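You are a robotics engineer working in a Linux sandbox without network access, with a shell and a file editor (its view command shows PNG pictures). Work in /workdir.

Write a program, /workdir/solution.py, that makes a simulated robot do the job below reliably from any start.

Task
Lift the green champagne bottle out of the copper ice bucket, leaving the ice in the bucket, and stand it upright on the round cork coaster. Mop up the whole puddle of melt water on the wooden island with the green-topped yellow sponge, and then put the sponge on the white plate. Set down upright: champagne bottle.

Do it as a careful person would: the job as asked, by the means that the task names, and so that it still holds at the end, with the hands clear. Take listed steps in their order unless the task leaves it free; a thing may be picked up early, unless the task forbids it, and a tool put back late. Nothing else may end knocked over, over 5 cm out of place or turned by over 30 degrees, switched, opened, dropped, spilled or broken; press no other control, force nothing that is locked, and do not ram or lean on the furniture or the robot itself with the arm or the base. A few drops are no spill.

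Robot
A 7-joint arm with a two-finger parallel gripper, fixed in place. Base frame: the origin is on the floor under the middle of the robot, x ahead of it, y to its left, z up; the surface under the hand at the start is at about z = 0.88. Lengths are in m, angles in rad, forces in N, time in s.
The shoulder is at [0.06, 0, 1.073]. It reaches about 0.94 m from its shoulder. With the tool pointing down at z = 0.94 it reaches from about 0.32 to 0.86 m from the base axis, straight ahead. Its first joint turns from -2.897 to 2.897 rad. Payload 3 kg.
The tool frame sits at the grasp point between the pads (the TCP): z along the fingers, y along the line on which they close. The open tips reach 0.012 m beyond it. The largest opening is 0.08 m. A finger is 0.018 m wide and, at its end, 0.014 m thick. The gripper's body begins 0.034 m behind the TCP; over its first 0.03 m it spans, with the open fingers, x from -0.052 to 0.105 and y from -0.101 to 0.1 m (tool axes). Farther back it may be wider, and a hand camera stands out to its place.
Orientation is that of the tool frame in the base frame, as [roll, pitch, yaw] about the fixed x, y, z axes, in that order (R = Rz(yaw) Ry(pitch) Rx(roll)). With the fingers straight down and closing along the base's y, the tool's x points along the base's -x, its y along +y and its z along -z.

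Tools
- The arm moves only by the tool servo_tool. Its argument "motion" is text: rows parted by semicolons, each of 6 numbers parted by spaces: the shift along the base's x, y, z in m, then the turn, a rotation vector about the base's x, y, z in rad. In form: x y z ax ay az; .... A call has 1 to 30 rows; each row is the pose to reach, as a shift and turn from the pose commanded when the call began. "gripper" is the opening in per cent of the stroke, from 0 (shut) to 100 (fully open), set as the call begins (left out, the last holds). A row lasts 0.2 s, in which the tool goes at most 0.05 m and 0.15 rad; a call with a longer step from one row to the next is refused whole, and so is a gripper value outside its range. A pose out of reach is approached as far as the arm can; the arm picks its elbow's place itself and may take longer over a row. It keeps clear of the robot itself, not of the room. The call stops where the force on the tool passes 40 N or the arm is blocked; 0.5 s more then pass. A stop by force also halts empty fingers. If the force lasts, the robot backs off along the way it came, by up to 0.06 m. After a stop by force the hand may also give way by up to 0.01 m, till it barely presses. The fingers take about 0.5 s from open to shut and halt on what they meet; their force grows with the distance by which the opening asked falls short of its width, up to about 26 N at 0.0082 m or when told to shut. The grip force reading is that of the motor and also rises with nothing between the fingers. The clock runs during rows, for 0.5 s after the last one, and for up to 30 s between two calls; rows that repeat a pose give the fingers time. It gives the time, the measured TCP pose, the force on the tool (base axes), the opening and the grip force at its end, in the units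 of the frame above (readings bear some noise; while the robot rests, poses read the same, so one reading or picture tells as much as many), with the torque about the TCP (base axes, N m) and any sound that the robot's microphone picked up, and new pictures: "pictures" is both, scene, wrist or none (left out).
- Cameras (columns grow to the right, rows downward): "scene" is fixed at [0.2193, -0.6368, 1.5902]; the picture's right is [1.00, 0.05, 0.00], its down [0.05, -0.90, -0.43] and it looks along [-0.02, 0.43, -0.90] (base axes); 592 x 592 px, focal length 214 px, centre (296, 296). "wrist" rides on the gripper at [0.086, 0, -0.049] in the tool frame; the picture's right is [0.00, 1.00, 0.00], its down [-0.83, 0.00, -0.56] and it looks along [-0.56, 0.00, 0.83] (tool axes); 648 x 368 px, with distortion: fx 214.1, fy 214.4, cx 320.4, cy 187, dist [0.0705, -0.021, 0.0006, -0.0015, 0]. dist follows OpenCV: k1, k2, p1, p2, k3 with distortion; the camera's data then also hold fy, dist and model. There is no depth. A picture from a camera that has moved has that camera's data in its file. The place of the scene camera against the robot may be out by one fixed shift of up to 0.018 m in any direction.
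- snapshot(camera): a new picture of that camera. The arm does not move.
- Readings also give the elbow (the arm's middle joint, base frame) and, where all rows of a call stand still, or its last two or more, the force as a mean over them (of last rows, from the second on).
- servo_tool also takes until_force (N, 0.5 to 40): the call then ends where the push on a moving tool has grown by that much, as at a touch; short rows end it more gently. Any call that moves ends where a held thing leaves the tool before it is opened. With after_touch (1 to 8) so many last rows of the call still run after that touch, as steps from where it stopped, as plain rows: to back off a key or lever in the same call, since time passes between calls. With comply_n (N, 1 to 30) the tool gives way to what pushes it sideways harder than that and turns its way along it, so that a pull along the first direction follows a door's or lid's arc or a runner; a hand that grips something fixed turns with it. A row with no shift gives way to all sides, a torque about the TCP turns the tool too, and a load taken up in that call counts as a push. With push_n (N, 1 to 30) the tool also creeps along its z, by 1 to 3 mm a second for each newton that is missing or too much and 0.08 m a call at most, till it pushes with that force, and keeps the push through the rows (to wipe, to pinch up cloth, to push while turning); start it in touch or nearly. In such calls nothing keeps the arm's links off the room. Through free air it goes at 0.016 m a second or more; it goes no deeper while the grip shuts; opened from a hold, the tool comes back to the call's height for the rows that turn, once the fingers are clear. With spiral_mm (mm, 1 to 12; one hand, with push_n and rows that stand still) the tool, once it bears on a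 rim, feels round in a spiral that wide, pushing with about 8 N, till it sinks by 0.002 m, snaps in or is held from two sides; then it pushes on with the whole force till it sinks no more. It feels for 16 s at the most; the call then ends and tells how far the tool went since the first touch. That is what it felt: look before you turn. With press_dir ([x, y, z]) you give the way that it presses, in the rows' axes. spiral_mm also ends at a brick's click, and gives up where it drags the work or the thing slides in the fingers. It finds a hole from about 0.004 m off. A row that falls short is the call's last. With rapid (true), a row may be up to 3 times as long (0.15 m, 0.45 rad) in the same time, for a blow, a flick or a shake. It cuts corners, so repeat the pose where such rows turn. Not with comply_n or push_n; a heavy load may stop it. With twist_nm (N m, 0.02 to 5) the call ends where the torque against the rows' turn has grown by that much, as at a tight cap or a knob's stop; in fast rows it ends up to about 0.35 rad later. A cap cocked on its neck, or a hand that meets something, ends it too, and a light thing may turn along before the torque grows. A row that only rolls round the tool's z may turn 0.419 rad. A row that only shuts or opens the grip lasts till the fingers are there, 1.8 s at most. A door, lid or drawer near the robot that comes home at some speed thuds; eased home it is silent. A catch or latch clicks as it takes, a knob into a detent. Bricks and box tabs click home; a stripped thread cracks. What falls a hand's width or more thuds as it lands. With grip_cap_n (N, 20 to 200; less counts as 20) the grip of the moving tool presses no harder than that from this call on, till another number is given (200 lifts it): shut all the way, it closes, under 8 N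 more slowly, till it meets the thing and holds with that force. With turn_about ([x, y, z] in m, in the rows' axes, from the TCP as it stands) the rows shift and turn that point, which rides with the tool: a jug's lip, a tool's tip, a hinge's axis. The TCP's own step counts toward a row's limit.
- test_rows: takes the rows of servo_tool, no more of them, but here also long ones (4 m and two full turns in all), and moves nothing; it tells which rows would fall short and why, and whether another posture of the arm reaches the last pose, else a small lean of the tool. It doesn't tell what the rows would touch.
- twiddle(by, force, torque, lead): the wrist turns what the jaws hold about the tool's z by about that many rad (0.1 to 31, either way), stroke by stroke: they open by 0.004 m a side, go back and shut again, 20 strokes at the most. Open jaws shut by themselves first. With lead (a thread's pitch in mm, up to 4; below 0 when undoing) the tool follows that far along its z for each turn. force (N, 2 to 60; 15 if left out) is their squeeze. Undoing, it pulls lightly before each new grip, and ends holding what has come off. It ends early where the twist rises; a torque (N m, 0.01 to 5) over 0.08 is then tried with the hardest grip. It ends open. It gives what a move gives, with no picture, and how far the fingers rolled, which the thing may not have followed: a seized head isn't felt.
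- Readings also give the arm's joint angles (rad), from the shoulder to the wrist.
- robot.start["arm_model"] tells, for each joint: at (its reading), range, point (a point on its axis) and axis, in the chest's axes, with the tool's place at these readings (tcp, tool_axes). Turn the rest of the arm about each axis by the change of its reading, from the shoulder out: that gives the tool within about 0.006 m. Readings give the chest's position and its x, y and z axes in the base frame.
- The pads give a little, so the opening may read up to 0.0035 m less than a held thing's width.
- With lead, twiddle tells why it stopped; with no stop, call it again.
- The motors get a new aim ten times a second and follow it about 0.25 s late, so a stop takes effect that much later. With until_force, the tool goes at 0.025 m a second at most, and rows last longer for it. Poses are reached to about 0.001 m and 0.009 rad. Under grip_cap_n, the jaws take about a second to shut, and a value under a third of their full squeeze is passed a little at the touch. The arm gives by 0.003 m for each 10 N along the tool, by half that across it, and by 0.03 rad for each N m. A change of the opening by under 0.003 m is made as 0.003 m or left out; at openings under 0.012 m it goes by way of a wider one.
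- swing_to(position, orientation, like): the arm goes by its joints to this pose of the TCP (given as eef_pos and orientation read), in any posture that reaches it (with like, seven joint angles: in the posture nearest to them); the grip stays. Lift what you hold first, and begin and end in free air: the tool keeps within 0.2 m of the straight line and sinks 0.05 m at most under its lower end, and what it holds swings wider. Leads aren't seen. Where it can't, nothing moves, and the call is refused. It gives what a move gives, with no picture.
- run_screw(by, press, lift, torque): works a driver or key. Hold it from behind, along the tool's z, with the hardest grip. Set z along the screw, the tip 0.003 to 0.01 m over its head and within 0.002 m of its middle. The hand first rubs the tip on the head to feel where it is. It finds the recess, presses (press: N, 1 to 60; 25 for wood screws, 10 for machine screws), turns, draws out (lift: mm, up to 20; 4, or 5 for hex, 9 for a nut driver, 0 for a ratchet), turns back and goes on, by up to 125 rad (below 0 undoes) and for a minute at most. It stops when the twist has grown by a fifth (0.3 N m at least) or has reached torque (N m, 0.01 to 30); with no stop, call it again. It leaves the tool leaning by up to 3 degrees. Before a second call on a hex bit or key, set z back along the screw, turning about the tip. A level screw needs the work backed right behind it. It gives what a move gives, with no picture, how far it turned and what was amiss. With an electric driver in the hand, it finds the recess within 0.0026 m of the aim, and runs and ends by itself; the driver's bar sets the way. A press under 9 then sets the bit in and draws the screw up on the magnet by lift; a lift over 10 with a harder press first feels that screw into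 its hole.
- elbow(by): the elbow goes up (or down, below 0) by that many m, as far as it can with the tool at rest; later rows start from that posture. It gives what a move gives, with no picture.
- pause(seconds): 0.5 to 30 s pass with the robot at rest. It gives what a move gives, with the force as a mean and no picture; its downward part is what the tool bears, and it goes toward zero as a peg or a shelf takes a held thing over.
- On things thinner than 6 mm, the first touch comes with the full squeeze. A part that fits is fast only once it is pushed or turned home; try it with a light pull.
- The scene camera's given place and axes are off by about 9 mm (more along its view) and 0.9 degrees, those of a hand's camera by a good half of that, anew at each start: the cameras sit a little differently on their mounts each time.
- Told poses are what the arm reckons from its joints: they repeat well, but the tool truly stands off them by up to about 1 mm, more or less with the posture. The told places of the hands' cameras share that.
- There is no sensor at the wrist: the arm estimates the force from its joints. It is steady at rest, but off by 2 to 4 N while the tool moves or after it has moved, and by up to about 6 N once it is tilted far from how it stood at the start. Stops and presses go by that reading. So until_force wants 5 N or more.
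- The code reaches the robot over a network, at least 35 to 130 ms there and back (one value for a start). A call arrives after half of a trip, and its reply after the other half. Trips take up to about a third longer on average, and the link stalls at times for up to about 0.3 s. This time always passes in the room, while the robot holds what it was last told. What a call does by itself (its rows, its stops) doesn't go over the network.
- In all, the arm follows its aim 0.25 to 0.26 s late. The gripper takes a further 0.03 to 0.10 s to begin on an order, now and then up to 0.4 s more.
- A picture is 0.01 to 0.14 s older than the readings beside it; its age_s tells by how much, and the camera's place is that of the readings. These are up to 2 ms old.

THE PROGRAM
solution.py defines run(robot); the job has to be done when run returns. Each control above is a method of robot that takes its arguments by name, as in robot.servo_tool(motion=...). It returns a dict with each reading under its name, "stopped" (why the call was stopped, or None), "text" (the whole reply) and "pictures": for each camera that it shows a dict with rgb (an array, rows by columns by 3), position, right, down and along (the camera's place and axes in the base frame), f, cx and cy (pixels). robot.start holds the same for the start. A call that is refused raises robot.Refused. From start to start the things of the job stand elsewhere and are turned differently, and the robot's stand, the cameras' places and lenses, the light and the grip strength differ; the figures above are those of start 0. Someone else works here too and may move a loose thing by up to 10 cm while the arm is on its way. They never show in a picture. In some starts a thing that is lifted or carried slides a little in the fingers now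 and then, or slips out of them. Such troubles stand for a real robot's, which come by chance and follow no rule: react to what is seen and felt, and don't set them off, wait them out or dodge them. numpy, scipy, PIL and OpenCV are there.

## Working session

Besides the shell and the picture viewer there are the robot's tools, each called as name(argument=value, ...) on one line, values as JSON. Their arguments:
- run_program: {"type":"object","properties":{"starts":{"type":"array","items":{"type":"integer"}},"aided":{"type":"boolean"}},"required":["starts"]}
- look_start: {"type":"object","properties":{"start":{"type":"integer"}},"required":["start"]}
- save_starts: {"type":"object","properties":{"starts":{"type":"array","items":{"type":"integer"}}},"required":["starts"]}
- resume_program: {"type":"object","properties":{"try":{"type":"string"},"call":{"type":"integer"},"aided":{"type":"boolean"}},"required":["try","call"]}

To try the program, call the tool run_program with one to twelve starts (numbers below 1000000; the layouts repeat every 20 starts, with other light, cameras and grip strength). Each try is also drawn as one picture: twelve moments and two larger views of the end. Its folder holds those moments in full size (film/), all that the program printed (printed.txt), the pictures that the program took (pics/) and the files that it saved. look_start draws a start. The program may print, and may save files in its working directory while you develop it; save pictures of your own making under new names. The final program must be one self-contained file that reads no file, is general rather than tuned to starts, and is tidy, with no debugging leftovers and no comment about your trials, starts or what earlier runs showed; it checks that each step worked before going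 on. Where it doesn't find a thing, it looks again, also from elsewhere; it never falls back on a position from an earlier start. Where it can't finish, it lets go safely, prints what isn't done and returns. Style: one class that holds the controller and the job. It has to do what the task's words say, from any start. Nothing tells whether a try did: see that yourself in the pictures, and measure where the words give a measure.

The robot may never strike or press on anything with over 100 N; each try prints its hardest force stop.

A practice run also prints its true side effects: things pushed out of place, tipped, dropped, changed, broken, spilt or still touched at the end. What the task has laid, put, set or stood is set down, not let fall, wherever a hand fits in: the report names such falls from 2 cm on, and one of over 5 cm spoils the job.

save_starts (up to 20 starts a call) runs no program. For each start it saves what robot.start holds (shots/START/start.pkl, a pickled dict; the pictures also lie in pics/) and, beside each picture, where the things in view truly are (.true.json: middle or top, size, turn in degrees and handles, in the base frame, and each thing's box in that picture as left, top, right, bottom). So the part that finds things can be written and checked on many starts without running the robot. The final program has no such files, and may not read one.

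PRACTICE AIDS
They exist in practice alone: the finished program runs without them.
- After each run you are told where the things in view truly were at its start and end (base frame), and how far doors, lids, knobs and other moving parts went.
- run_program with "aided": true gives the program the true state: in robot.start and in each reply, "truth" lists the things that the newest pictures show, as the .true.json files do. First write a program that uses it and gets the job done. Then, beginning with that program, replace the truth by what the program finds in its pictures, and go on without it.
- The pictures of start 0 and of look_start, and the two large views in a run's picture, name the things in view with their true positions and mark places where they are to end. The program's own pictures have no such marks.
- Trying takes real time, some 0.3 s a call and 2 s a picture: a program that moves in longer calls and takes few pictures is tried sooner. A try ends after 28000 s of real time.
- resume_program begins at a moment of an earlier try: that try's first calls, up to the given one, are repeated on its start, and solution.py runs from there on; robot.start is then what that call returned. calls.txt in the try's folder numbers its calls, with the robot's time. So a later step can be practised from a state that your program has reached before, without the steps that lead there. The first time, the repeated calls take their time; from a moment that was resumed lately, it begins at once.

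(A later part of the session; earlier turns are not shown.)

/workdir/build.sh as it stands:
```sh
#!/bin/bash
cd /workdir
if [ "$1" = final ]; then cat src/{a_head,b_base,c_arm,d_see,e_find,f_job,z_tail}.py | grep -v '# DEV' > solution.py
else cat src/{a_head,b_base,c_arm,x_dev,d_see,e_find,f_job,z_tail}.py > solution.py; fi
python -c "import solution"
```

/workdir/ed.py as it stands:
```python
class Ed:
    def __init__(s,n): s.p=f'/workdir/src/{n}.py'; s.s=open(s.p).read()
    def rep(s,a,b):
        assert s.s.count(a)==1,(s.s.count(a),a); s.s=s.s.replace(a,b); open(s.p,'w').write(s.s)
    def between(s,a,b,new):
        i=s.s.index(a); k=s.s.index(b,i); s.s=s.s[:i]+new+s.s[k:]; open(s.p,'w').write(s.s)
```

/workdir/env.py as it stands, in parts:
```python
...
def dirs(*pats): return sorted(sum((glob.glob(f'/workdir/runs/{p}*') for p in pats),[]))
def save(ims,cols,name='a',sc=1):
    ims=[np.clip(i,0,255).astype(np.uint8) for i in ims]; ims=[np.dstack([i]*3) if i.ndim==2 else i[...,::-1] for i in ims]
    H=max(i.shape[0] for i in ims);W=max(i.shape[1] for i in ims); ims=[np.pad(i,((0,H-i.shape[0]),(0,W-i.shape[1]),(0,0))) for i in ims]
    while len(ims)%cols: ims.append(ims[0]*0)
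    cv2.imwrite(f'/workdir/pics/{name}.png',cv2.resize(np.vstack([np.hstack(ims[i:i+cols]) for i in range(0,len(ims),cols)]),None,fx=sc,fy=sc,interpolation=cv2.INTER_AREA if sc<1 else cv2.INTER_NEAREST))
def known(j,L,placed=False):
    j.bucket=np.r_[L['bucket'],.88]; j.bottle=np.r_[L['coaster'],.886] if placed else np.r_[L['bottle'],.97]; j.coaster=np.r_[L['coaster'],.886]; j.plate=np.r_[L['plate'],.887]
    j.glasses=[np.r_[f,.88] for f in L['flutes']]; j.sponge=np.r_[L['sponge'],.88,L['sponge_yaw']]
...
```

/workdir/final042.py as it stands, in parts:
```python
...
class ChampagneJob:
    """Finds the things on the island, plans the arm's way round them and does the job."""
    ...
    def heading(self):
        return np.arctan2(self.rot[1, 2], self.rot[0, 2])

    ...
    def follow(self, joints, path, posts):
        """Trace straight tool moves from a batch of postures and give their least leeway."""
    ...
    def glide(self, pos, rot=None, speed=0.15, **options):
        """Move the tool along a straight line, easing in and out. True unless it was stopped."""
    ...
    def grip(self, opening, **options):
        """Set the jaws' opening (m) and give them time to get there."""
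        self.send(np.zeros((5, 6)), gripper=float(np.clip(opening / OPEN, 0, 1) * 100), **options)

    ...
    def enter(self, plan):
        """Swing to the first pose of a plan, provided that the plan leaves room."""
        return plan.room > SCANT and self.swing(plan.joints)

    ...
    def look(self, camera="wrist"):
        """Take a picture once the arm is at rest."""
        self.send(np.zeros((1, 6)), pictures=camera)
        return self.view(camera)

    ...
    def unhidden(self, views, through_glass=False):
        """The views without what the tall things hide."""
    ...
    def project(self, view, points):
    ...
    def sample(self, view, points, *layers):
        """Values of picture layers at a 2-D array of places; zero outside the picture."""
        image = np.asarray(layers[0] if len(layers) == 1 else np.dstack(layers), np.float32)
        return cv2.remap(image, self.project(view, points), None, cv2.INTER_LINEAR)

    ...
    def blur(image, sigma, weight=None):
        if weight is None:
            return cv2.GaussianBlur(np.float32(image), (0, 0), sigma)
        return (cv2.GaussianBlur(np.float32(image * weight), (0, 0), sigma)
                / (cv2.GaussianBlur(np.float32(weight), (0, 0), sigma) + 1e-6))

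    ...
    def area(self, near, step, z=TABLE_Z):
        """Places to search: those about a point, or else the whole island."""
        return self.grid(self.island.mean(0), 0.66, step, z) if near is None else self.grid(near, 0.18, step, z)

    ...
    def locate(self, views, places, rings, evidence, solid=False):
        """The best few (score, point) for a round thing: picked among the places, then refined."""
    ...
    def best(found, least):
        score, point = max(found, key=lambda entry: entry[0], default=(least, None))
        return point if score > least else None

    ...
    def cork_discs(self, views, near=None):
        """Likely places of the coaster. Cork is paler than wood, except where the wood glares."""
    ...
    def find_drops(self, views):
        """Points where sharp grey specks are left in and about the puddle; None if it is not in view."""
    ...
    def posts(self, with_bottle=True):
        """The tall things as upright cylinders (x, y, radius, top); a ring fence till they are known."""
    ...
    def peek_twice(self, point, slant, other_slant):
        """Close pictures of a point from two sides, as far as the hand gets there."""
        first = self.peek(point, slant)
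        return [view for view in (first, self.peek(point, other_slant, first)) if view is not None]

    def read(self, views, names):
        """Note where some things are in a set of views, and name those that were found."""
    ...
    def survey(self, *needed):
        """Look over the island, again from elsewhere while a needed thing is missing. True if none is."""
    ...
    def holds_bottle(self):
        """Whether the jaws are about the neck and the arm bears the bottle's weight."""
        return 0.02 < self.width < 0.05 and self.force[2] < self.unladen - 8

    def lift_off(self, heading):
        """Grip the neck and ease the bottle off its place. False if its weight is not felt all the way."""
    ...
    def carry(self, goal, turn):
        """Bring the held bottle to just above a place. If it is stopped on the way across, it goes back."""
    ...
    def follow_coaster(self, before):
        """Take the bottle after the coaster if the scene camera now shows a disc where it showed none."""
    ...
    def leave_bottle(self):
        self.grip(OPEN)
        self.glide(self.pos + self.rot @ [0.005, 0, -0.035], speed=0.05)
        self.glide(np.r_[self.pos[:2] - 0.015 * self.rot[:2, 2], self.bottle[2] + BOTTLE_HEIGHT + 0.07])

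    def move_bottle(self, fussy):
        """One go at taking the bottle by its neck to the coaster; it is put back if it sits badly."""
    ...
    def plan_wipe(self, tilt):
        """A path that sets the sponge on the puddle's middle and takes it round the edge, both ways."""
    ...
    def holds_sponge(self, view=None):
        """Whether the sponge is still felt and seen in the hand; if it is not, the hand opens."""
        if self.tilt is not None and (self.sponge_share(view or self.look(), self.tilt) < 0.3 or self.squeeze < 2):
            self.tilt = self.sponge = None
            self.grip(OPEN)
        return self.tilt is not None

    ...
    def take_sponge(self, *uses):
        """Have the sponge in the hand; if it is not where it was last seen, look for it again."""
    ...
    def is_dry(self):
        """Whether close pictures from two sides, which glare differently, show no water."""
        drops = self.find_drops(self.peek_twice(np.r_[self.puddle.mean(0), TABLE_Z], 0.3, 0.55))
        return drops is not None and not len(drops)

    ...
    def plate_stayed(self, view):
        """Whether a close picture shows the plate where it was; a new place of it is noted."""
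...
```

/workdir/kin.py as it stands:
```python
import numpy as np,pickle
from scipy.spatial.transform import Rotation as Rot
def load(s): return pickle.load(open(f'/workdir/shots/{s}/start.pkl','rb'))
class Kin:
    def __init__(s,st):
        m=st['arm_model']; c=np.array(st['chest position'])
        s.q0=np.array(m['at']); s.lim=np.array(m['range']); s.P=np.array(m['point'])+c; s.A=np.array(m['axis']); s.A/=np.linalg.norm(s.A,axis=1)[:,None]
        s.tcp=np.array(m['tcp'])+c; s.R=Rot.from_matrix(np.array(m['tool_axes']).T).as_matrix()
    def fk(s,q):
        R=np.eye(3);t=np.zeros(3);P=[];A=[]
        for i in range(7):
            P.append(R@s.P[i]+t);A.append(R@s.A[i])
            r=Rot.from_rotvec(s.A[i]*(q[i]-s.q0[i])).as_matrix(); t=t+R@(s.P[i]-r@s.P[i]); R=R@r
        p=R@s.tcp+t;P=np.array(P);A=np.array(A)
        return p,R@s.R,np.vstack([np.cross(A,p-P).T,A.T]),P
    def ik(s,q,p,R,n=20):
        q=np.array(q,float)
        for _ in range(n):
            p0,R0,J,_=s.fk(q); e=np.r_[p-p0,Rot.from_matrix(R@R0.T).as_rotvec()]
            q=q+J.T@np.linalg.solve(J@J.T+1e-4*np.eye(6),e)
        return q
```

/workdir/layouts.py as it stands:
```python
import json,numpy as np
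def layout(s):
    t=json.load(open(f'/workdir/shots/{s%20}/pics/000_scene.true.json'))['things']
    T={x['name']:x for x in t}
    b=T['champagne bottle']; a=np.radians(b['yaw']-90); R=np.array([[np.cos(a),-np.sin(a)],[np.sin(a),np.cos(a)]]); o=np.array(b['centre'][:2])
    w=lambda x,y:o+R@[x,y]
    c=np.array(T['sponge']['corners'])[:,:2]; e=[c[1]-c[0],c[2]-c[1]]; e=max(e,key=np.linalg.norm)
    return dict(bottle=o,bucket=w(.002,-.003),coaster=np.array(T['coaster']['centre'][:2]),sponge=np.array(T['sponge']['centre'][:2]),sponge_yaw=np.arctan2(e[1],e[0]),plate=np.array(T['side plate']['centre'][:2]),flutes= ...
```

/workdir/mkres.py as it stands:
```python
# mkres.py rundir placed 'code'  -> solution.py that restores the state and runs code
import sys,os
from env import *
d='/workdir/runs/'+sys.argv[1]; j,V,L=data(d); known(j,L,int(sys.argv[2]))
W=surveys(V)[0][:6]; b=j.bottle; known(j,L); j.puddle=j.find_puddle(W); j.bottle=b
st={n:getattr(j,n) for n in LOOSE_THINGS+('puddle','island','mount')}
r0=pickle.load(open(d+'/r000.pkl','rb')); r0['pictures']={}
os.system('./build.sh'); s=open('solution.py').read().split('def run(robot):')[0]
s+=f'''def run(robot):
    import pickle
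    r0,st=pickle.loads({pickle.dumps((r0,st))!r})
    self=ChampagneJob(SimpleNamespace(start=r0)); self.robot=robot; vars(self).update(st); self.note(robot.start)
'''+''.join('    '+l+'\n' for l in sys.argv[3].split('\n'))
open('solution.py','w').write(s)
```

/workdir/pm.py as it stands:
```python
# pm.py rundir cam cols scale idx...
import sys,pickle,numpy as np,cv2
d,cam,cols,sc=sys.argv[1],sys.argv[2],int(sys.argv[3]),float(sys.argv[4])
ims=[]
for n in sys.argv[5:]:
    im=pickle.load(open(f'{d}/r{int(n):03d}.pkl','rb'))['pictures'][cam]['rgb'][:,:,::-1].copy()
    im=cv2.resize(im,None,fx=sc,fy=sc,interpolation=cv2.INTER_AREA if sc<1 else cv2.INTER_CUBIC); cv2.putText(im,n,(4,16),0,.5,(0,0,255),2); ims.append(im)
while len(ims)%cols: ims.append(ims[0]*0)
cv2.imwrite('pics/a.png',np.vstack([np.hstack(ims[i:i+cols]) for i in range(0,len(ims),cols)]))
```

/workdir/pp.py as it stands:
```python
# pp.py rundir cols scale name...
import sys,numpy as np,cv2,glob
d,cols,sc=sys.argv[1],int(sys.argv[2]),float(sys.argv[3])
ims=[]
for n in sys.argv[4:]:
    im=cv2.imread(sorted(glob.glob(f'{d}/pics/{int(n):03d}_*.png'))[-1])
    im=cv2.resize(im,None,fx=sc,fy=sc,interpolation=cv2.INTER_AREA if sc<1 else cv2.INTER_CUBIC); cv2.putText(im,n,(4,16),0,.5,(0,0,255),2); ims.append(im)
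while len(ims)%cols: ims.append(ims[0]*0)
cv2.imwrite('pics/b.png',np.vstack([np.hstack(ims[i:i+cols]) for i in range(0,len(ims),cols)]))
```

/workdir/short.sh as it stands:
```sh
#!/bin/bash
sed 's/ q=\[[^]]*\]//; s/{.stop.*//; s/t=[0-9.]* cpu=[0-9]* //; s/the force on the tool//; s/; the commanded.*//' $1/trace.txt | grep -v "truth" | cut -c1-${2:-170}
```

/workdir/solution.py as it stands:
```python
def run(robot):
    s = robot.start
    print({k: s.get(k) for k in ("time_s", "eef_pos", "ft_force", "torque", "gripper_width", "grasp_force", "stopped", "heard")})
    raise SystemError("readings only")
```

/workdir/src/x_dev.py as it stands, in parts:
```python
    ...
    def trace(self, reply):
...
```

```bash
cd /workdir && cp final042.py solution.py; cat > ct.py <<'EOF'
import sys
for d in sys.argv[1:]:
    L=[l.split() for l in open(d+'/calls.txt')]; t=0; s=''
    for n,tt,_,k in L[:110]:
        s+=(' ~' if k=='swing_to' else f' {n}:{float(tt)-t:.1f}'); t=float(tt)
    print(d,s,'\n')
EOF
python ct.py runs/042_start501200 runs/042_start511219 runs/042_start512305; grep -h "scene coaster" runs/*/trace.txt | grep -v "None \[" | head; grep -h "scene coaster" runs/*/trace.txt | wc -l;  grep -h "scene coaster" runs/*/trace.txt | grep -c "coaster None"
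```

```text
runs/042_start501200  1:1.2 ~ ~ 4:0.8 ~ 6:0.8 ~ 8:1.6 ~ 10:0.7 ~ ~ 13:0.8 ~ 15:0.8 ~ ~ ~ ~ 20:0.7 21:0.9 22:3.9 23:2.0 24:2.2 25:1.9 26:1.8 27:2.2 ~ ~ ~ ~ 32:0.8 ~ ~ 35:0.8 ~ 37:0.8 ~ 39:0.8 ~ 41:0.8 ~ 43:0.7 ~ ~ ~ 47:0.8 48:0.8 49:3.9 50:2.0 51:2.1 52:3.0 53:4.0 54:5.4 55:5.0 56:3.1 57:0.8 58:1.3 59:3.6 60:0.8 61:0.7 62:0.8 63:0.8 64:0.8 65:2.8 66:1.8 67:2.2 ~ ~ ~ 71:0.7 ~ ~ 74:0.8 ~ 76:1.6 ~ 78:0.8 ~ 80:1.5 ~ 82:0.7 ~ 84:0.8 ~ 86:0.7 ~ ~ ~ 90:1.5 91:2.4 92:0.8 93:1.2 94:0.9 95:0.7 ~ 97:1.6 98:2.1 99:1.9 100:1.3 101:2.2 102:1.6 103:1.6 104:2.2 105:1.6 106:1.8 107:1.8 108:1.4 109:2.2 110:1.6 

runs/042_start511219  1:1.8 ~ 3:0.8 ~ 5:1.6 ~ 7:0.8 ~ 9:0.9 ~ 11:1.6 ~ 13:0.8 ~ ~ 16:0.8 17:0.9 18:3.8 19:2.0 20:2.2 21:2.0 22:2.0 23:3.6 24:0.8 25:0.8 26:0.8 27:0.8 28:3.3 29:1.8 30:2.2 ~ ~ 33:0.8 ~ 35:0.8 ~ 37:1.6 ~ 39:0.7 ~ ~ 42:0.8 ~ 44:0.8 ~ ~ ~ 48:0.9 49:0.8 50:4.0 51:2.0 52:2.2 53:2.3 54:2.0 55:1.4 56:2.6 57:0.8 58:0.8 59:0.8 60:0.8 61:0.8 62:0.8 63:0.8 64:0.8 65:0.8 66:0.8 67:0.8 68:0.8 69:0.8 70:3.3 71:1.8 72:2.2 ~ ~ 75:0.8 ~ 77:0.9 ~ 79:1.5 ~ 81:0.8 ~ ~ 84:0.9 ~ 86:0.8 ~ ~ ~ ~ ~ 92:0.8 93:0.9 94:3.9 95:2.0 96:2.2 97:3.2 98:4.0 99:5.6 100:5.0 101:3.1 102:0.8 103:1.3 104:1.4 105:2.6 106:0.8 107:2.9 108:1.8 109:2.0 ~ 

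runs/042_start512305  1:1.6 ~ ~ 4:0.8 ~ 6:1.6 ~ 8:0.8 ~ 10:0.8 ~ ~ 13:0.8 ~ 15:0.8 ~ ~ ~ ~ 20:0.8 21:0.9 22:3.8 23:2.0 24:2.8 25:2.6 26:1.8 27:2.2 ~ ~ 30:0.8 ~ 32:1.5 ~ 34:0.8 ~ 36:0.8 ~ ~ 39:0.8 ~ 41:0.7 ~ ~ ~ 45:1.5 46:0.9 47:3.8 48:2.0 49:2.2 50:2.0 51:1.8 52:2.2 ~ ~ 55:0.8 ~ 57:0.8 ~ 59:0.8 ~ 61:0.8 ~ ~ 64:0.8 ~ 66:0.8 ~ ~ ~ ~ 71:0.8 72:0.9 73:3.9 74:2.0 75:2.9 76:3.3 77:4.0 78:5.4 79:5.0 80:3.2 81:0.7 82:1.3 83:1.4 84:3.3 85:0.8 86:1.0 87:0.9 88:1.0 89:0.9 90:0.8 91:0.8 92:0.8 93:0.9 94:0.8 95:1.0 96:0.8 97:0.7 98:0.8 99:0.8 100:2.9 101:1.8 102:2.1 ~ ~ ~ 106:0.8 ~ 108:0.8 ~ 110:1.6 

57
8
```

```bash
cd /workdir && cat > t17.py <<'EOF'
import glob,re,numpy as np
from layouts import layout
n=0
for f in sorted(glob.glob('runs/*/trace.txt')):
    T=open(f).read(); s=int(f.split('start')[1].split('/')[0]); L=layout(s)
    if 'found coaster' not in T: continue
    n+=1
    for k in ('coaster','plate','sponge','bucket'):
        P=[np.array(eval(m))[:2] for m in re.findall(r'found %s (\[[^]]*\])'%k,T)]
        if k=='plate': P+=[np.array(m.split(),float)[:2] for m in re.findall(r'plate seen \[([^]]*)\]',T)]
        D=[round(float(np.linalg.norm(p-L[k])),3) for p in P]
        if D and max(D)>.02: print(f,k,D)
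print(n)
EOF
python t17.py
cat > t18.py <<'EOF'
from env import *
from multiprocessing import Pool
cv2.setNumThreads(1)
def get(d):
    try:
        fs=sorted(glob.glob(d+'/pics/*_scene.json'))[1:]
        if len(fs)<2 or not os.path.exists(d+'/pics/003_wrist.png') and not os.path.exists(d+'/pics/004_wrist.png') and not os.path.exists(d+'/pics/005_wrist.png'): return
        out=[]
        for f in (fs[:2] if '506711' in d else fs[-2:]):
            p=json.load(open(f)); p['rgb']=cv2.imread(f[:-4]+'png')[...,::-1].copy(); out.append(p)
        return d,out
    except Exception as e: print(d,e)
R=[r for r in map(get,dirs('023','027','033','034','035','041','042')) if r]; print(len(R)); pickle.dump(R,open('scenes.pkl','wb'))
EOF
python t18.py; nproc
```

```text
runs/027_start308/trace.txt sponge [0.001, 0.001, 0.132]
runs/033_start419/trace.txt sponge [0.002, 0.003, 0.368]
runs/035_start64017/trace.txt plate [0.002, 0.002, 0.072, 0.002, 0.071, 0.071, 0.074]
64
57
2
```

```bash
cd /workdir && cat > t19.py <<'EOF'
from env import *
R=pickle.load(open('scenes.pkl','rb')); r0=pickle.load(open('runs/041_start303/r000.pkl','rb')); rng=np.random.default_rng(0)
def discs(self,views,near,mode):
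    def cork_edge(inside, outside):
        cork = np.min([(inside.yellow - 0.2) / 0.08, (0.55 - inside.yellow) / 0.08, (inside.red - 0.1) / 0.05], 0)
        vote = np.minimum((inside.white - outside.white - 0.05) / 0.15, cork)
        if mode==1: vote=np.minimum(vote,(outside.red+.05)/.05)
        return np.where((outside.yellow < 0.43) & (cork > 0) & (vote < 0.5)|((mode==2)&(outside.red<.05)), np.nan, vote)
    places = self.area(near, 0.005, COASTER_Z)
    return self.locate(self.unhidden(views), places, [(0.045, 0), (0.056, 0)], cork_edge)
def view(j,p): j.reply={'pictures':{'scene':p}}; return j.view('scene')
res={m:([],[]) for m in ('0','0r','2r')}
for d,(b,a) in R:
    L=layout(int(d.split('start')[-1])); j=ChampagneJob(SimpleNamespace(start=r0)); known(j,L); j.on_island=lambda p,margin=0:np.ones(p.shape[:-1],bool)
    vb=view(j,b); B=j.cork_discs([vb],j.coaster); was=j.best(B,.65); ok=was is not None and np.linalg.norm(was-j.coaster)<.05; j.bottle=j.coaster; cases=[(a,None)]
    if ok:
      for _ in range(3):
        s=rng.uniform(.04,.1)*SPOKES[rng.integers(24)]
        if j.sample(vb,(was+s+.05*SPOKES)[None],vb.wood).mean()<.8: continue
        H=cv2.findHomography(j.project(vb,was+.05*SPOKES),j.project(vb,was+s+.05*SPOKES))[0]; m=np.zeros((592,592),np.uint8); cv2.fillConvexPoly(m,np.int32(j.project(vb,was+.058*SPOKES).round()),1)
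        e=b['rgb'].copy(); ring=(cv2.dilate(m,np.ones((9,9)))>m)&vb.wood; e[m>0]=np.median(e[ring],0); m2=cv2.warpPerspective(m,H,(592,592))>0; e[m2]=cv2.warpPerspective(b['rgb'],H,(592,592))[m2]
        va=view(j,a); occ=(np.abs(va.red-vb.red)>.12)|(np.abs(va.yellow-vb.yellow)>.2); occ=ndimage.binary_fill_holes(ndimage.binary_closing(occ,iterations=3))
        ratio=j.blur(a['rgb'].mean(2),3,~occ)/(j.blur(b['rgb'].mean(2),3,~occ)+1e-3); im=a['rgb'].copy(); k=((m>0)|m2)&~occ; im[k]=np.clip(e*ratio[...,None],0,255)[k]
        cases.append((dict(a,rgb=im),s))
    for p,s in cases:
        for m in res:
            v=view(j,p); off=(was-j.coaster) if ok else np.zeros(3); sh=off*('r' in m); v.origin=v.origin-sh
            D=[(sc,q+sh) for sc,q in discs(j,[v],j.coaster,int(m[0]))]; K=[j.coaster]+[q for sc,q in B if sc>.25]
            old=max([sc for sc,q in D if np.linalg.norm(q-j.coaster-off)<(.015 if ok else .035)]+[0])
            N=[(sc,q) for sc,q in D if np.linalg.norm(K-q,axis=1).min()>.03]
            if s is None: res[m][0].append((round(float(max([sc for sc,q in N]+[0])),2),round(float(old),2),ok))
            else: res[m][1].append((round(float(max([sc for sc,q in N if np.linalg.norm(q-was-s)<.012]+[0])),2),round(float(old),2)))
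for m,(f,t) in res.items():
    print(m,'false',[(x,y,int(z)) for x,y,z in sorted(f)[::-1][:9]]); t=np.array(t); print('  true',len(t),[(th,(t[:,0]>th).mean().round(2)) for th in(.5,.55,.62,.7)],'old',np.sort(t[:,1])[::-1][:12], 'win',((t[:,0]>.62)&(t[:,0]>t[:,1]+.1)).mean())
EOF
python t19.py
```

```text
0 false [(0.62, 0.69, 1), (0.6, 0.0, 1), (0.58, 0.35, 0), (0.57, 0.46, 0), (0.53, 0.66, 1), (0.53, 0.58, 1), (0.53, 0.53, 0), (0.53, 0.0, 1), (0.52, 0.62, 1)]
  true 118 [(0.5, np.float64(0.82)), (0.55, np.float64(0.79)), (0.62, np.float64(0.74)), (0.7, np.float64(0.66))] old [0.44 0.43 0.36 0.36 0.36 0.36 0.36 0.32 0.29 0.22 0.   0.  ] win 0.7372881355932204
0r false [(0.58, 0.6, 1), (0.58, 0.35, 0), (0.58, 0.0, 1), (0.58, 0.0, 1), (0.57, 0.46, 0), (0.53, 0.69, 1), (0.53, 0.61, 1), (0.53, 0.53, 0), (0.53, 0.0, 1)]
  true 118 [(0.5, np.float64(0.85)), (0.55, np.float64(0.83)), (0.62, np.float64(0.75)), (0.7, np.float64(0.69))] old [0.33 0.33 0.28 0.22 0.22 0.22 0.   0.   0.   0.   0.   0.  ] win 0.7542372881355932
2r false [(0.59, 0.0, 1), (0.58, 0.6, 1), (0.58, 0.0, 1), (0.58, 0.0, 1), (0.57, 0.4, 0), (0.54, 0.68, 1), (0.53, 0.69, 1), (0.53, 0.61, 1), (0.53, 0.53, 0)]
  true 118 [(0.5, np.float64(0.86)), (0.55, np.float64(0.84)), (0.62, np.float64(0.77)), (0.7, np.float64(0.73))] old [0.28 0.   0.   0.   0.   0.   0.   0.   0.   0.   0.   0.  ] win 0.7711864406779662
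```

```bash
cd /workdir && python - <<'EOF'
s=open('t19.py').read()
s=s.replace("res={m:","ims=[]\nres={m:").replace("for m in ('0','0r','2r')","for m in ('2r',)")
s=s.replace("            if s is None: res[m][0]","""            if s is None and N and max(sc for sc,q in N)>.5:
                u=j.project(v,j.coaster[None])[0].astype(int); im=cv2.resize(cv2.getRectSubPix(p['rgb'],(150,150),(float(u[0]),float(u[1]))),None,fx=2,fy=2,interpolation=cv2.INTER_CUBIC)
                for sc,q in N:
                    if sc>.5: w=(j.project(v,q-sh+.05*SPOKES)-u+75)*2; [cv2.circle(im,tuple(map(int,x)),1,(255,0,0)) for x in w]; cv2.putText(im,'%.2f d%.2f'%(sc,np.linalg.norm(q-sh-j.coaster)),tuple(map(int,w[0])),0,.4,(0,255,255),1)
                ims.append(im)
            if s is None: res[m][0]""").replace("range(3):","range(0):").split("for m,(f,t)")[0]+"save(ims,5)"
exec(s)
EOF
```

```text
(no output)
```

View /workdir/pics/a.png

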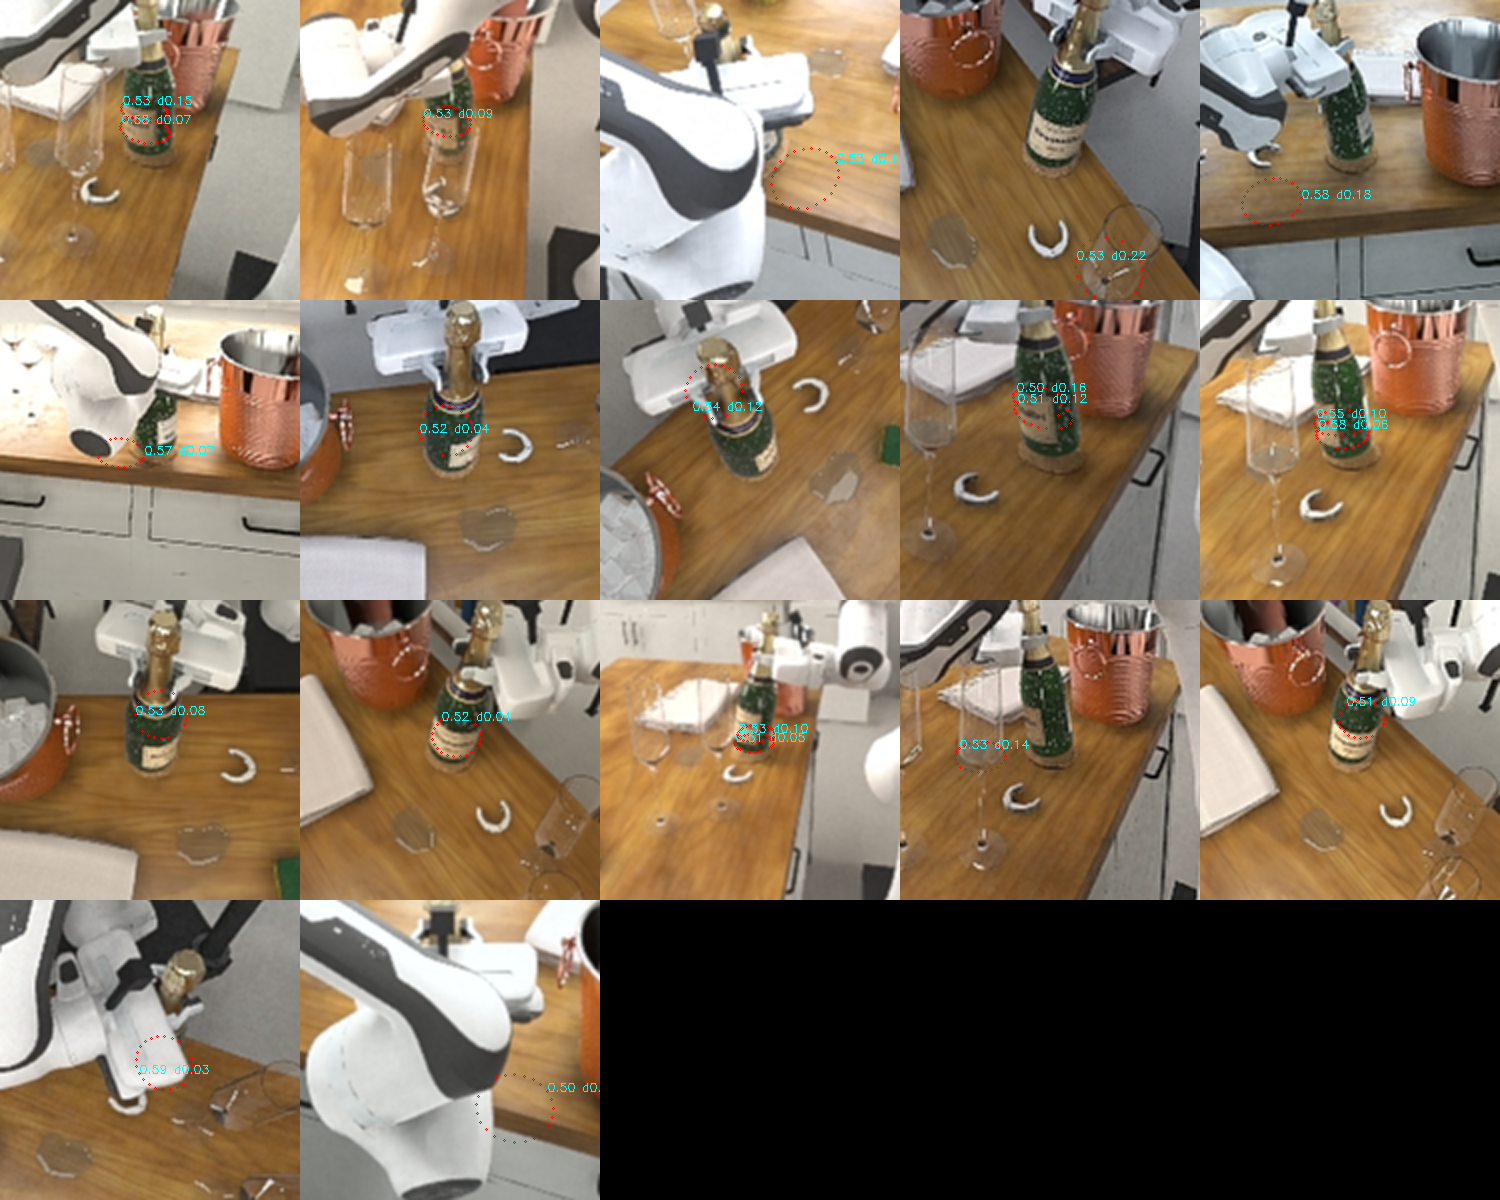

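```bash
cd /workdir && cat > e3.py <<'EOF'
from ed import Ed
e=Ed('f_job')
e.between('    def follow_coaster(self, before):','        turns = np.linspace(-1.2, 1.2, 25)','''    def follow_coaster(self, before):
        """Take the bottle after the coaster if the scene camera shows it clearly where no disc was."""
        known = [self.coaster] + [point for score, point in before if score > 0.25]
        was = self.best(before, 0.65)
        now = self.best(self.cork_discs([self.look("scene")], self.coaster), 0.7)
        self.log("scene coaster", was, now)  # DEV
        if now is None or np.linalg.norm(known - now, axis=1).min() < 0.03:
            return
        goal = now if was is None or np.linalg.norm(was - self.coaster) > 0.05 else self.coaster + now - was
''')
e.rep('''        if rooms[choice] > ROOMY / 2:
''','''        if rooms[choice] > ROOMY / 2 and np.linalg.norm(goal - self.coaster) < 0.13:
''')
e.between('    def leave_bottle(self):','    def move_bottle(self, fussy):','''    def leave_bottle(self):
        """Open the fingers, draw them back from the neck as far as there is room, and rise."""
        self.grip(OPEN)
        back = -self.aim(self.heading(), LEVEL)[:, 2]
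        clear = self.pos + 0.004 * UP + np.linspace(0.035, 0.075, 5)[:, None] * back
        over = clear + 0.015 * back
        over[:, 2] = self.bottle[2] + BOTTLE_HEIGHT + 0.07
        rooms = self.follow([self.joints] * len(clear), [(clear, self.rot), (over, self.rot)],
                            self.posts(with_bottle=False))
        choice = np.flatnonzero(rooms > ROOMY).max(initial=0)
        self.log("leave", choice, rooms.round(3))  # DEV
        self.glide(clear[choice], speed=0.04)
        self.glide(over[choice])

''')
e.rep('''        if self.lift_off(heading) and (self.width > 0.0315 or not fussy) and self.carry(self.coaster, turn):
''','''        sits_well = self.lift_off(heading) and self.width > 0.0315
        if (sits_well if fussy else self.holds_bottle()) and self.carry(self.coaster, turn):
''')
e.rep('''False if its weight is not felt all the way.''','''False unless its weight is felt, and steadily.''')
e.rep('[True] * 3 + [False] * 3','[True] * 3 + [False] * 4')
e.between('    def plan_wipe(self, tilt):','        return self.plan(path_of, [(-4, 4)], self.posts())','''    def plan_wipe(self, tilt, drops=None):
        """A path that sets the sponge on the puddle's middle and takes it round the edge.

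        Drops that were left are passed over with the sponge's very middle, and pressed harder.
        """
        wet, inset, press = (self.puddle, (0.023, 0.008), 0.002) if drops is None else (drops, 0, 0.004)
        lap = [(0, 1), (1, 0.8), (1, -0.8), (0, -1), (-1, -0.8), (-1, 0.8), (0, 1), (0, 0)]

        def path_of(heading):
            rot, flat = self.aim(heading, tilt), self.aim(heading, 0)
            local = wet @ flat[..., :2, :2]
            low, high = local.min(-2), local.max(-2)
            sweep = np.maximum((high - low) / 2 - inset, 0.012)
            spots = [np.einsum("...ij,...j->...i", flat[..., :2], (low + high) / 2 + sweep * corner)
                     + (TABLE_Z + SPONGE_HOLD - press) * UP for corner in [(0, 0), *lap]]
            return [(spot, rot) for spot in [spots[0] + 0.06 * UP, *spots]]

''')
e.between('    def is_dry(self):','    def plate_stayed(self, view):','''    def see_drops(self):
        """Water in close pictures from two sides, which glare differently; None if they miss the place."""
        return self.find_drops(self.peek_twice(np.r_[self.puddle.mean(0), TABLE_Z], 0.3, 0.55))

    def wipe(self, drops):
        """Take the held sponge round the puddle, or round some drops, both ways. True if that went well."""
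        plan = self.plan_wipe(self.tilt, drops)
        if not (self.enter(plan) and self.holds_sponge()):
            return False
        above, *spots = plan.path
        wiped = all(self.glide(*spot, speed=0.05) for spot in spots + spots[-2::-1])
        self.glide(np.r_[self.pos[:2], above[0][2]], speed=0.08)
        return wiped and self.holds_sponge()

    def mop(self):
        """Wipe over the whole puddle, then over what is left of it, till no water is seen."""
        def dry(drops):
            return drops is not None and not len(drops)

        if (self.puddle is None or dry(self.see_drops())) and not self.survey("puddle"):
            return False
        uses, left = [self.plan_wipe] + [self.plan_plate] * (self.plate is not None), None
        for _ in range(6):
            if not self.take_sponge(*uses):
                return False
            left = self.see_drops() if self.wipe(left) else None
            if dry(left):
                return True
        return False

''')
EOF
python e3.py && sed -i 's/j,V,L=data(d); known(j,L,int/j,V,L=(data if os.path.exists(d+"\/r000.pkl") else fdata)(d); known(j,L,int/; s#open(d+./r000.pkl.,.rb.)#open("/workdir/runs/041_start303/r000.pkl","rb")#' mkres.py && cat mkres.py | sed -n 4,8p; python - <<'EOF'
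import pickle,glob,numpy as np
for f in glob.glob('/workdir/runs/041*/r000.pkl')[:6]:
    r=pickle.load(open(f,'rb')); print(r['chest position'],r['arm_model']['point'][0])
EOF
python mkres.py 042_start502304 1 'self.tilt=0.5
for _ in range(3):
    left=self.see_drops(); print(None if left is None else len(left))
    if not len(left): break
    self.wipe(left)
print(self.put_sponge_away())
raise SystemError("harness")'
```

```text
d='/workdir/runs/'+sys.argv[1]; j,V,L=(data if os.path.exists(d+"/r000.pkl") else fdata)(d); known(j,L,int(sys.argv[2]))
W=surveys(V)[0][:6]; b=j.bottle; known(j,L); j.puddle=j.find_puddle(W); j.bottle=b
st={n:getattr(j,n) for n in LOOSE_THINGS+('puddle','island','mount')}
r0=pickle.load(open("/workdir/runs/041_start303/r000.pkl","rb")); r0['pictures']={}
os.system('./build.sh'); s=open('solution.py').read().split('def run(robot):')[0]
[0.0002, 0.0, 1.073] [0.06, 0.0, 0.0]
[-0.0001, -0.0001, 1.073] [0.06, 0.0, 0.0]
[-0.0002, -0.0, 1.0729] [0.06, 0.0, 0.0]
[-0.0001, -0.0, 1.0731] [0.06, 0.0, 0.0]
[0.0001, -0.0001, 1.073] [0.06, 0.0, 0.0]
[0.0001, 0.0, 1.0729] [0.06, 0.0, 0.0]
```

resume_program(try="042_start502304", call=93)

```text
start 502304: the program crashed; ended at 298 s after 63 calls; force stops 0; side effects: none; picture: runs/047_start502304/film.png
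truly, at the start (base frame, m): champagne bottle middle [0.679, -0.085, 1.12], turned 135.0 degrees; coaster middle [0.455, 0.057, 0.883], turned -7.0 degrees; sponge middle [0.497, 0.535, 0.896]; side plate middle [0.701, 0.485, 0.89], turned 19.0 degrees; champagne flute middle [0.371, 0.409, 1.023], turned 135.0 degrees; champagne flute middle [0.344, 0.294, 1.023], turned 135.0 degrees; foil cutter middle [0.433, 0.218, 0.886], turned -65.0 degrees
truly, at the end (base frame, m): champagne bottle middle [0.454, 0.057, 1.036], turned 139.0 degrees; coaster middle [0.455, 0.056, 0.883], turned -7.0 degrees; sponge middle [0.687, 0.469, 0.903]; side plate middle [0.701, 0.485, 0.89], turned 19.0 degrees; fringed hand towel middle [0.817, 0.119, 0.893], its own corners [[1.003, 0.076, 0.882], [1.0, 0.072, 0.886], [0.987, 0.071, 0.894], [0.989, 0.072, 0.898]], 15% lying open; champagne flute middle [0.371, 0.409, 1.023], turned 135.0 degrees; foil cutter middle [0.433, 0.218, 0.886], turned -65.0 degrees; champagne flute middle [0.344, 0.294, 1.023], turned 135.0 degrees; foil cutter jaw middle [0.404, 0.209, 0.886], turned to -0.0 degrees (shut 0.0, open 22.0); right bucket ring handle middle [0.603, 0.006, 1.033], turned to 0.1 degrees (shut 0.0, open 150.0); ice cube middle [0.736, -0.05, 0.937], turned 126.0 degrees
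truly, parts that move: right bucket ring handle turns from 0 (shut) to 150 (open) degrees: 0.1 at the start, 0.1 to 0.1 on the way, 0.1 at the end; left bucket ring handle turns from 0 (shut) to 150 (open) degrees: -0.1 at the start, -0.1 to -0.1 on the way, -0.1 at the end; foil cutter jaw turns from 0 (shut) to 22 (open) degrees: -0 at the start, -0 to -0 on the way, -0 at the end; right island drawer slides from 0 (shut) to 330 (open) mm: 0 at the start, 0 to 0 on the way, 0 at the end; left island drawer slides from 0 (shut) to 330 (open) mm: 0 at the start, 0 to 0 on the way, 0 at the end
584
39
0
True
Traceback (most recent call last):
  File "solution.py", line 1125, in run
    raise SystemError("harness")
SystemError: harness
```

```bash
cd /workdir && ./short.sh runs/047_start502304 120 | sed -n 1,50p; ls runs/047_start502304 | tr '\n' ' '; python pp.py runs/042_start502304 2 0.9 81 83 87 93; python pm.py runs/047_start502304 wrist 2 0.9 $(grep "look<peek" runs/047_start502304/trace.txt | sed 's/ *\[\([0-9]*\)\].*/\1/' | head -6)
```

```text
  [0] __init__<run<<module> p=[0.1003 0.5025 1.2491] F=[0.0 0.0 0.0] w=0.0799 g=0.0 room=  
  [1] run<<module><_run_code p=[0.5675 0.2563 0.9612] F=[2.1 0.5 -0.4] w=0.0398 g=6.7 room=0.075  
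enter 0.085 [-3.225  0.297  0.22 ] [ 0.73  0.59 -0.52  1.38  0.38  1.53  0.26]
  [2] swing<enter<peek p=[0.662 0.2478 1.0256] F=[-0.6 -0.5 1.3] w=0.0398 g=6.7 room=0.088  
  [3] look<peek p=[0.662 0.2473 1.0261] F=[-0.7 -0.3 1.4] w=0.0398 g=7.6 room=0.088  
enter 0.06 [-1.866  0.446  0.25 ] [ 0.66  0.65  0.04  1.18 -0.27  1.69 -0.57]
  [4] swing<enter<peek p=[0.6027 0.3738 1.0393] F=[2.1 -1.0 1.6] w=0.0398 g=7.1 room=0.061  
  [5] look<peek p=[0.6026 0.3738 1.0392] F=[2.3 -1.0 1.6] w=0.0398 g=6.9 room=0.060  
   drops 584 0.091
enter 0.04 [3.142] [ 0.78  0.44 -0.48  1.78  0.33  1.48  0.17]
  [6] swing<enter<wipe p=[0.5585 0.2198 0.9601] F=[2.4 1.6 1.4] w=0.0398 g=7.5 room=0.069  
  [7] look<holds_sponge p=[0.5585 0.2201 0.96] F=[2.3 1.6 1.2] w=0.0398 g=6.9 room=0.069  
share 1.0 63.0
  [8] glide<<genexpr> p=[0.5598 0.2205 0.9011] F=[1.9 1.3 5.7] w=0.0398 g=6.8 room=0.052  
  [9] glide<<genexpr> p=[0.5583 0.2409 0.8994] F=[2.9 -3.3 3.0] w=0.0395 g=6.6 room=0.057  
  [10] glide<<genexpr> p=[0.5266 0.2374 0.9004] F=[5.2 -0.4 3.9] w=0.0395 g=6.9 room=0.045  
  [11] glide<<genexpr> p=[0.5258 0.2048 0.9003] F=[2.1 3.3 4.1] w=0.0398 g=7.4 room=0.046  
  [12] glide<<genexpr> p=[0.5582 0.1982 0.8991] F=[-1.4 1.3 4.5] w=0.0398 g=7.3 room=0.044  
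  [13] glide<<genexpr> p=[0.5913 0.2035 0.8999] F=[-1.2 -0.4 3.5] w=0.0395 g=7.0 room=0.039  
  [14] glide<<genexpr> p=[0.591 0.2359 0.9001] F=[2.4 -2.0 3.9] w=0.0395 g=6.7 room=0.056  
  [15] glide<<genexpr> p=[0.5593 0.2414 0.9008] F=[3.0 -1.5 2.7] w=0.0395 g=7.1 room=0.059  
  [16] glide<<genexpr> p=[0.5589 0.2209 0.9007] F=[2.1 3.5 4.7] w=0.0398 g=8.2 room=0.052  
  [17] glide<<genexpr> p=[0.5585 0.2402 0.899] F=[2.4 -2.3 3.9] w=0.0395 g=6.5 room=0.058  
  [18] glide<<genexpr> p=[0.5899 0.2374 0.8999] F=[-0.9 0.5 3.6] w=0.0395 g=6.8 room=0.058  
  [19] glide<<genexpr> p=[0.5919 0.2039 0.9001] F=[0.8 2.6 2.8] w=0.0398 g=7.8 room=0.040  
  [20] glide<<genexpr> p=[0.559 0.1982 0.9006] F=[4.5 0.3 3.7] w=0.0398 g=7.0 room=0.044  
  [21] glide<<genexpr> p=[0.5266 0.2032 0.9006] F=[5.1 0.1 5.3] w=0.0398 g=6.9 room=0.044  
  [22] glide<<genexpr> p=[0.5262 0.2374 0.8987] F=[3.8 -3.0 3.5] w=0.0395 g=6.3 room=0.045  
  [23] glide<<genexpr> p=[0.558 0.2423 0.8995] F=[-1.2 -0.1 2.9] w=0.0395 g=6.7 room=0.058  
  [24] glide<<genexpr> p=[0.5591 0.22 0.9001] F=[1.5 1.7 2.7] w=0.0398 g=7.0 room=0.051  
  [25] glide<wipe p=[0.5585 0.2197 0.9597] F=[1.5 0.5 0.5] w=0.0398 g=6.9 room=0.068  
  [26] look<holds_sponge p=[0.5585 0.2198 0.9596] F=[1.5 0.5 0.4] w=0.0398 g=7.2 room=0.069  
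share 1.0 63.0
enter 0.087 [3.159 0.296 0.22 ] [ 0.67  0.59 -0.4   1.35  0.3   1.54  0.22]
  [27] swing<enter<peek p=[0.662 0.2567 1.026] F=[1.5 -1.2 0.0] w=0.0398 g=7.1 room=0.090  
  [28] look<peek p=[0.6621 0.2568 1.0259] F=[1.7 -1.2 0.1] w=0.0398 g=6.9 room=0.089  
enter 0.061 [-1.754  0.447  0.266] [ 0.66  0.6   0.08  1.23 -0.31  1.68 -0.63]
  [29] swing<enter<peek p=[0.5904 0.3816 1.0541] F=[0.9 0.0 0.8] w=0.0398 g=7.4 room=0.060  
  [30] look<peek p=[0.5904 0.3816 1.0541] F=[0.9 0.1 0.8] w=0.0398 g=7.4 room=0.060  
   drops 39 0.09
enter 0.046 [3.511] [ 0.71  0.47 -0.4   1.7   0.15  1.5  -0.11]
  [31] swing<enter<wipe p=[0.5764 0.2013 0.9597] F=[2.0 0.4 1.2] w=0.0398 g=7.5 room=0.062  
  [32] look<holds_sponge p=[0.5765 0.2012 0.9597] F=[1.9 0.4 1.1] w=0.0398 g=7.0 room=0.062  
share 1.0 63.0
  [33] glide<<genexpr> p=[0.5775 0.1991 0.9014] F=[0.9 0.1 4.4] w=0.0398 g=7.1 room=0.050  
  [34] glide<<genexpr> p=[0.5716 0.2112 0.8998] F=[2.7 -2.0 3.8] w=0.0395 g=6.5 room=0.057  
  [35] glide<<genexpr> p=[0.5624 0.2053 0.9002] F=[3.5 2.2 3.8] w=0.0395 g=6.9 room=0.056  
  [36] glide<<genexpr> p=[0.5687 0.1879 0.8999] F=[-0.3 3.2 5.6] w=0.0398 g=7.3 room=0.046  
  [37] glide<<genexpr> p=[0.5798 0.1887 0.8995] F=[-2.4 0.5 5.4] w=0.0398 g=7.6 room=0.045  
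  [38] glide<<genexpr> p=[0.5921 0.1952 0.9003] F=[-0.7 -1.9 3.5] w=0.0398 g=6.9 room=0.046  
calls.txt film film.png pics printed.txt r001.pkl r003.pkl r005.pkl r007.pkl r026.pkl r028.pkl r030.pkl r032.pkl r051.pkl r053.pkl r055.pkl r056.pkl r058.pkl r060.pkl r064.pkl solution.py trace.txt 
```

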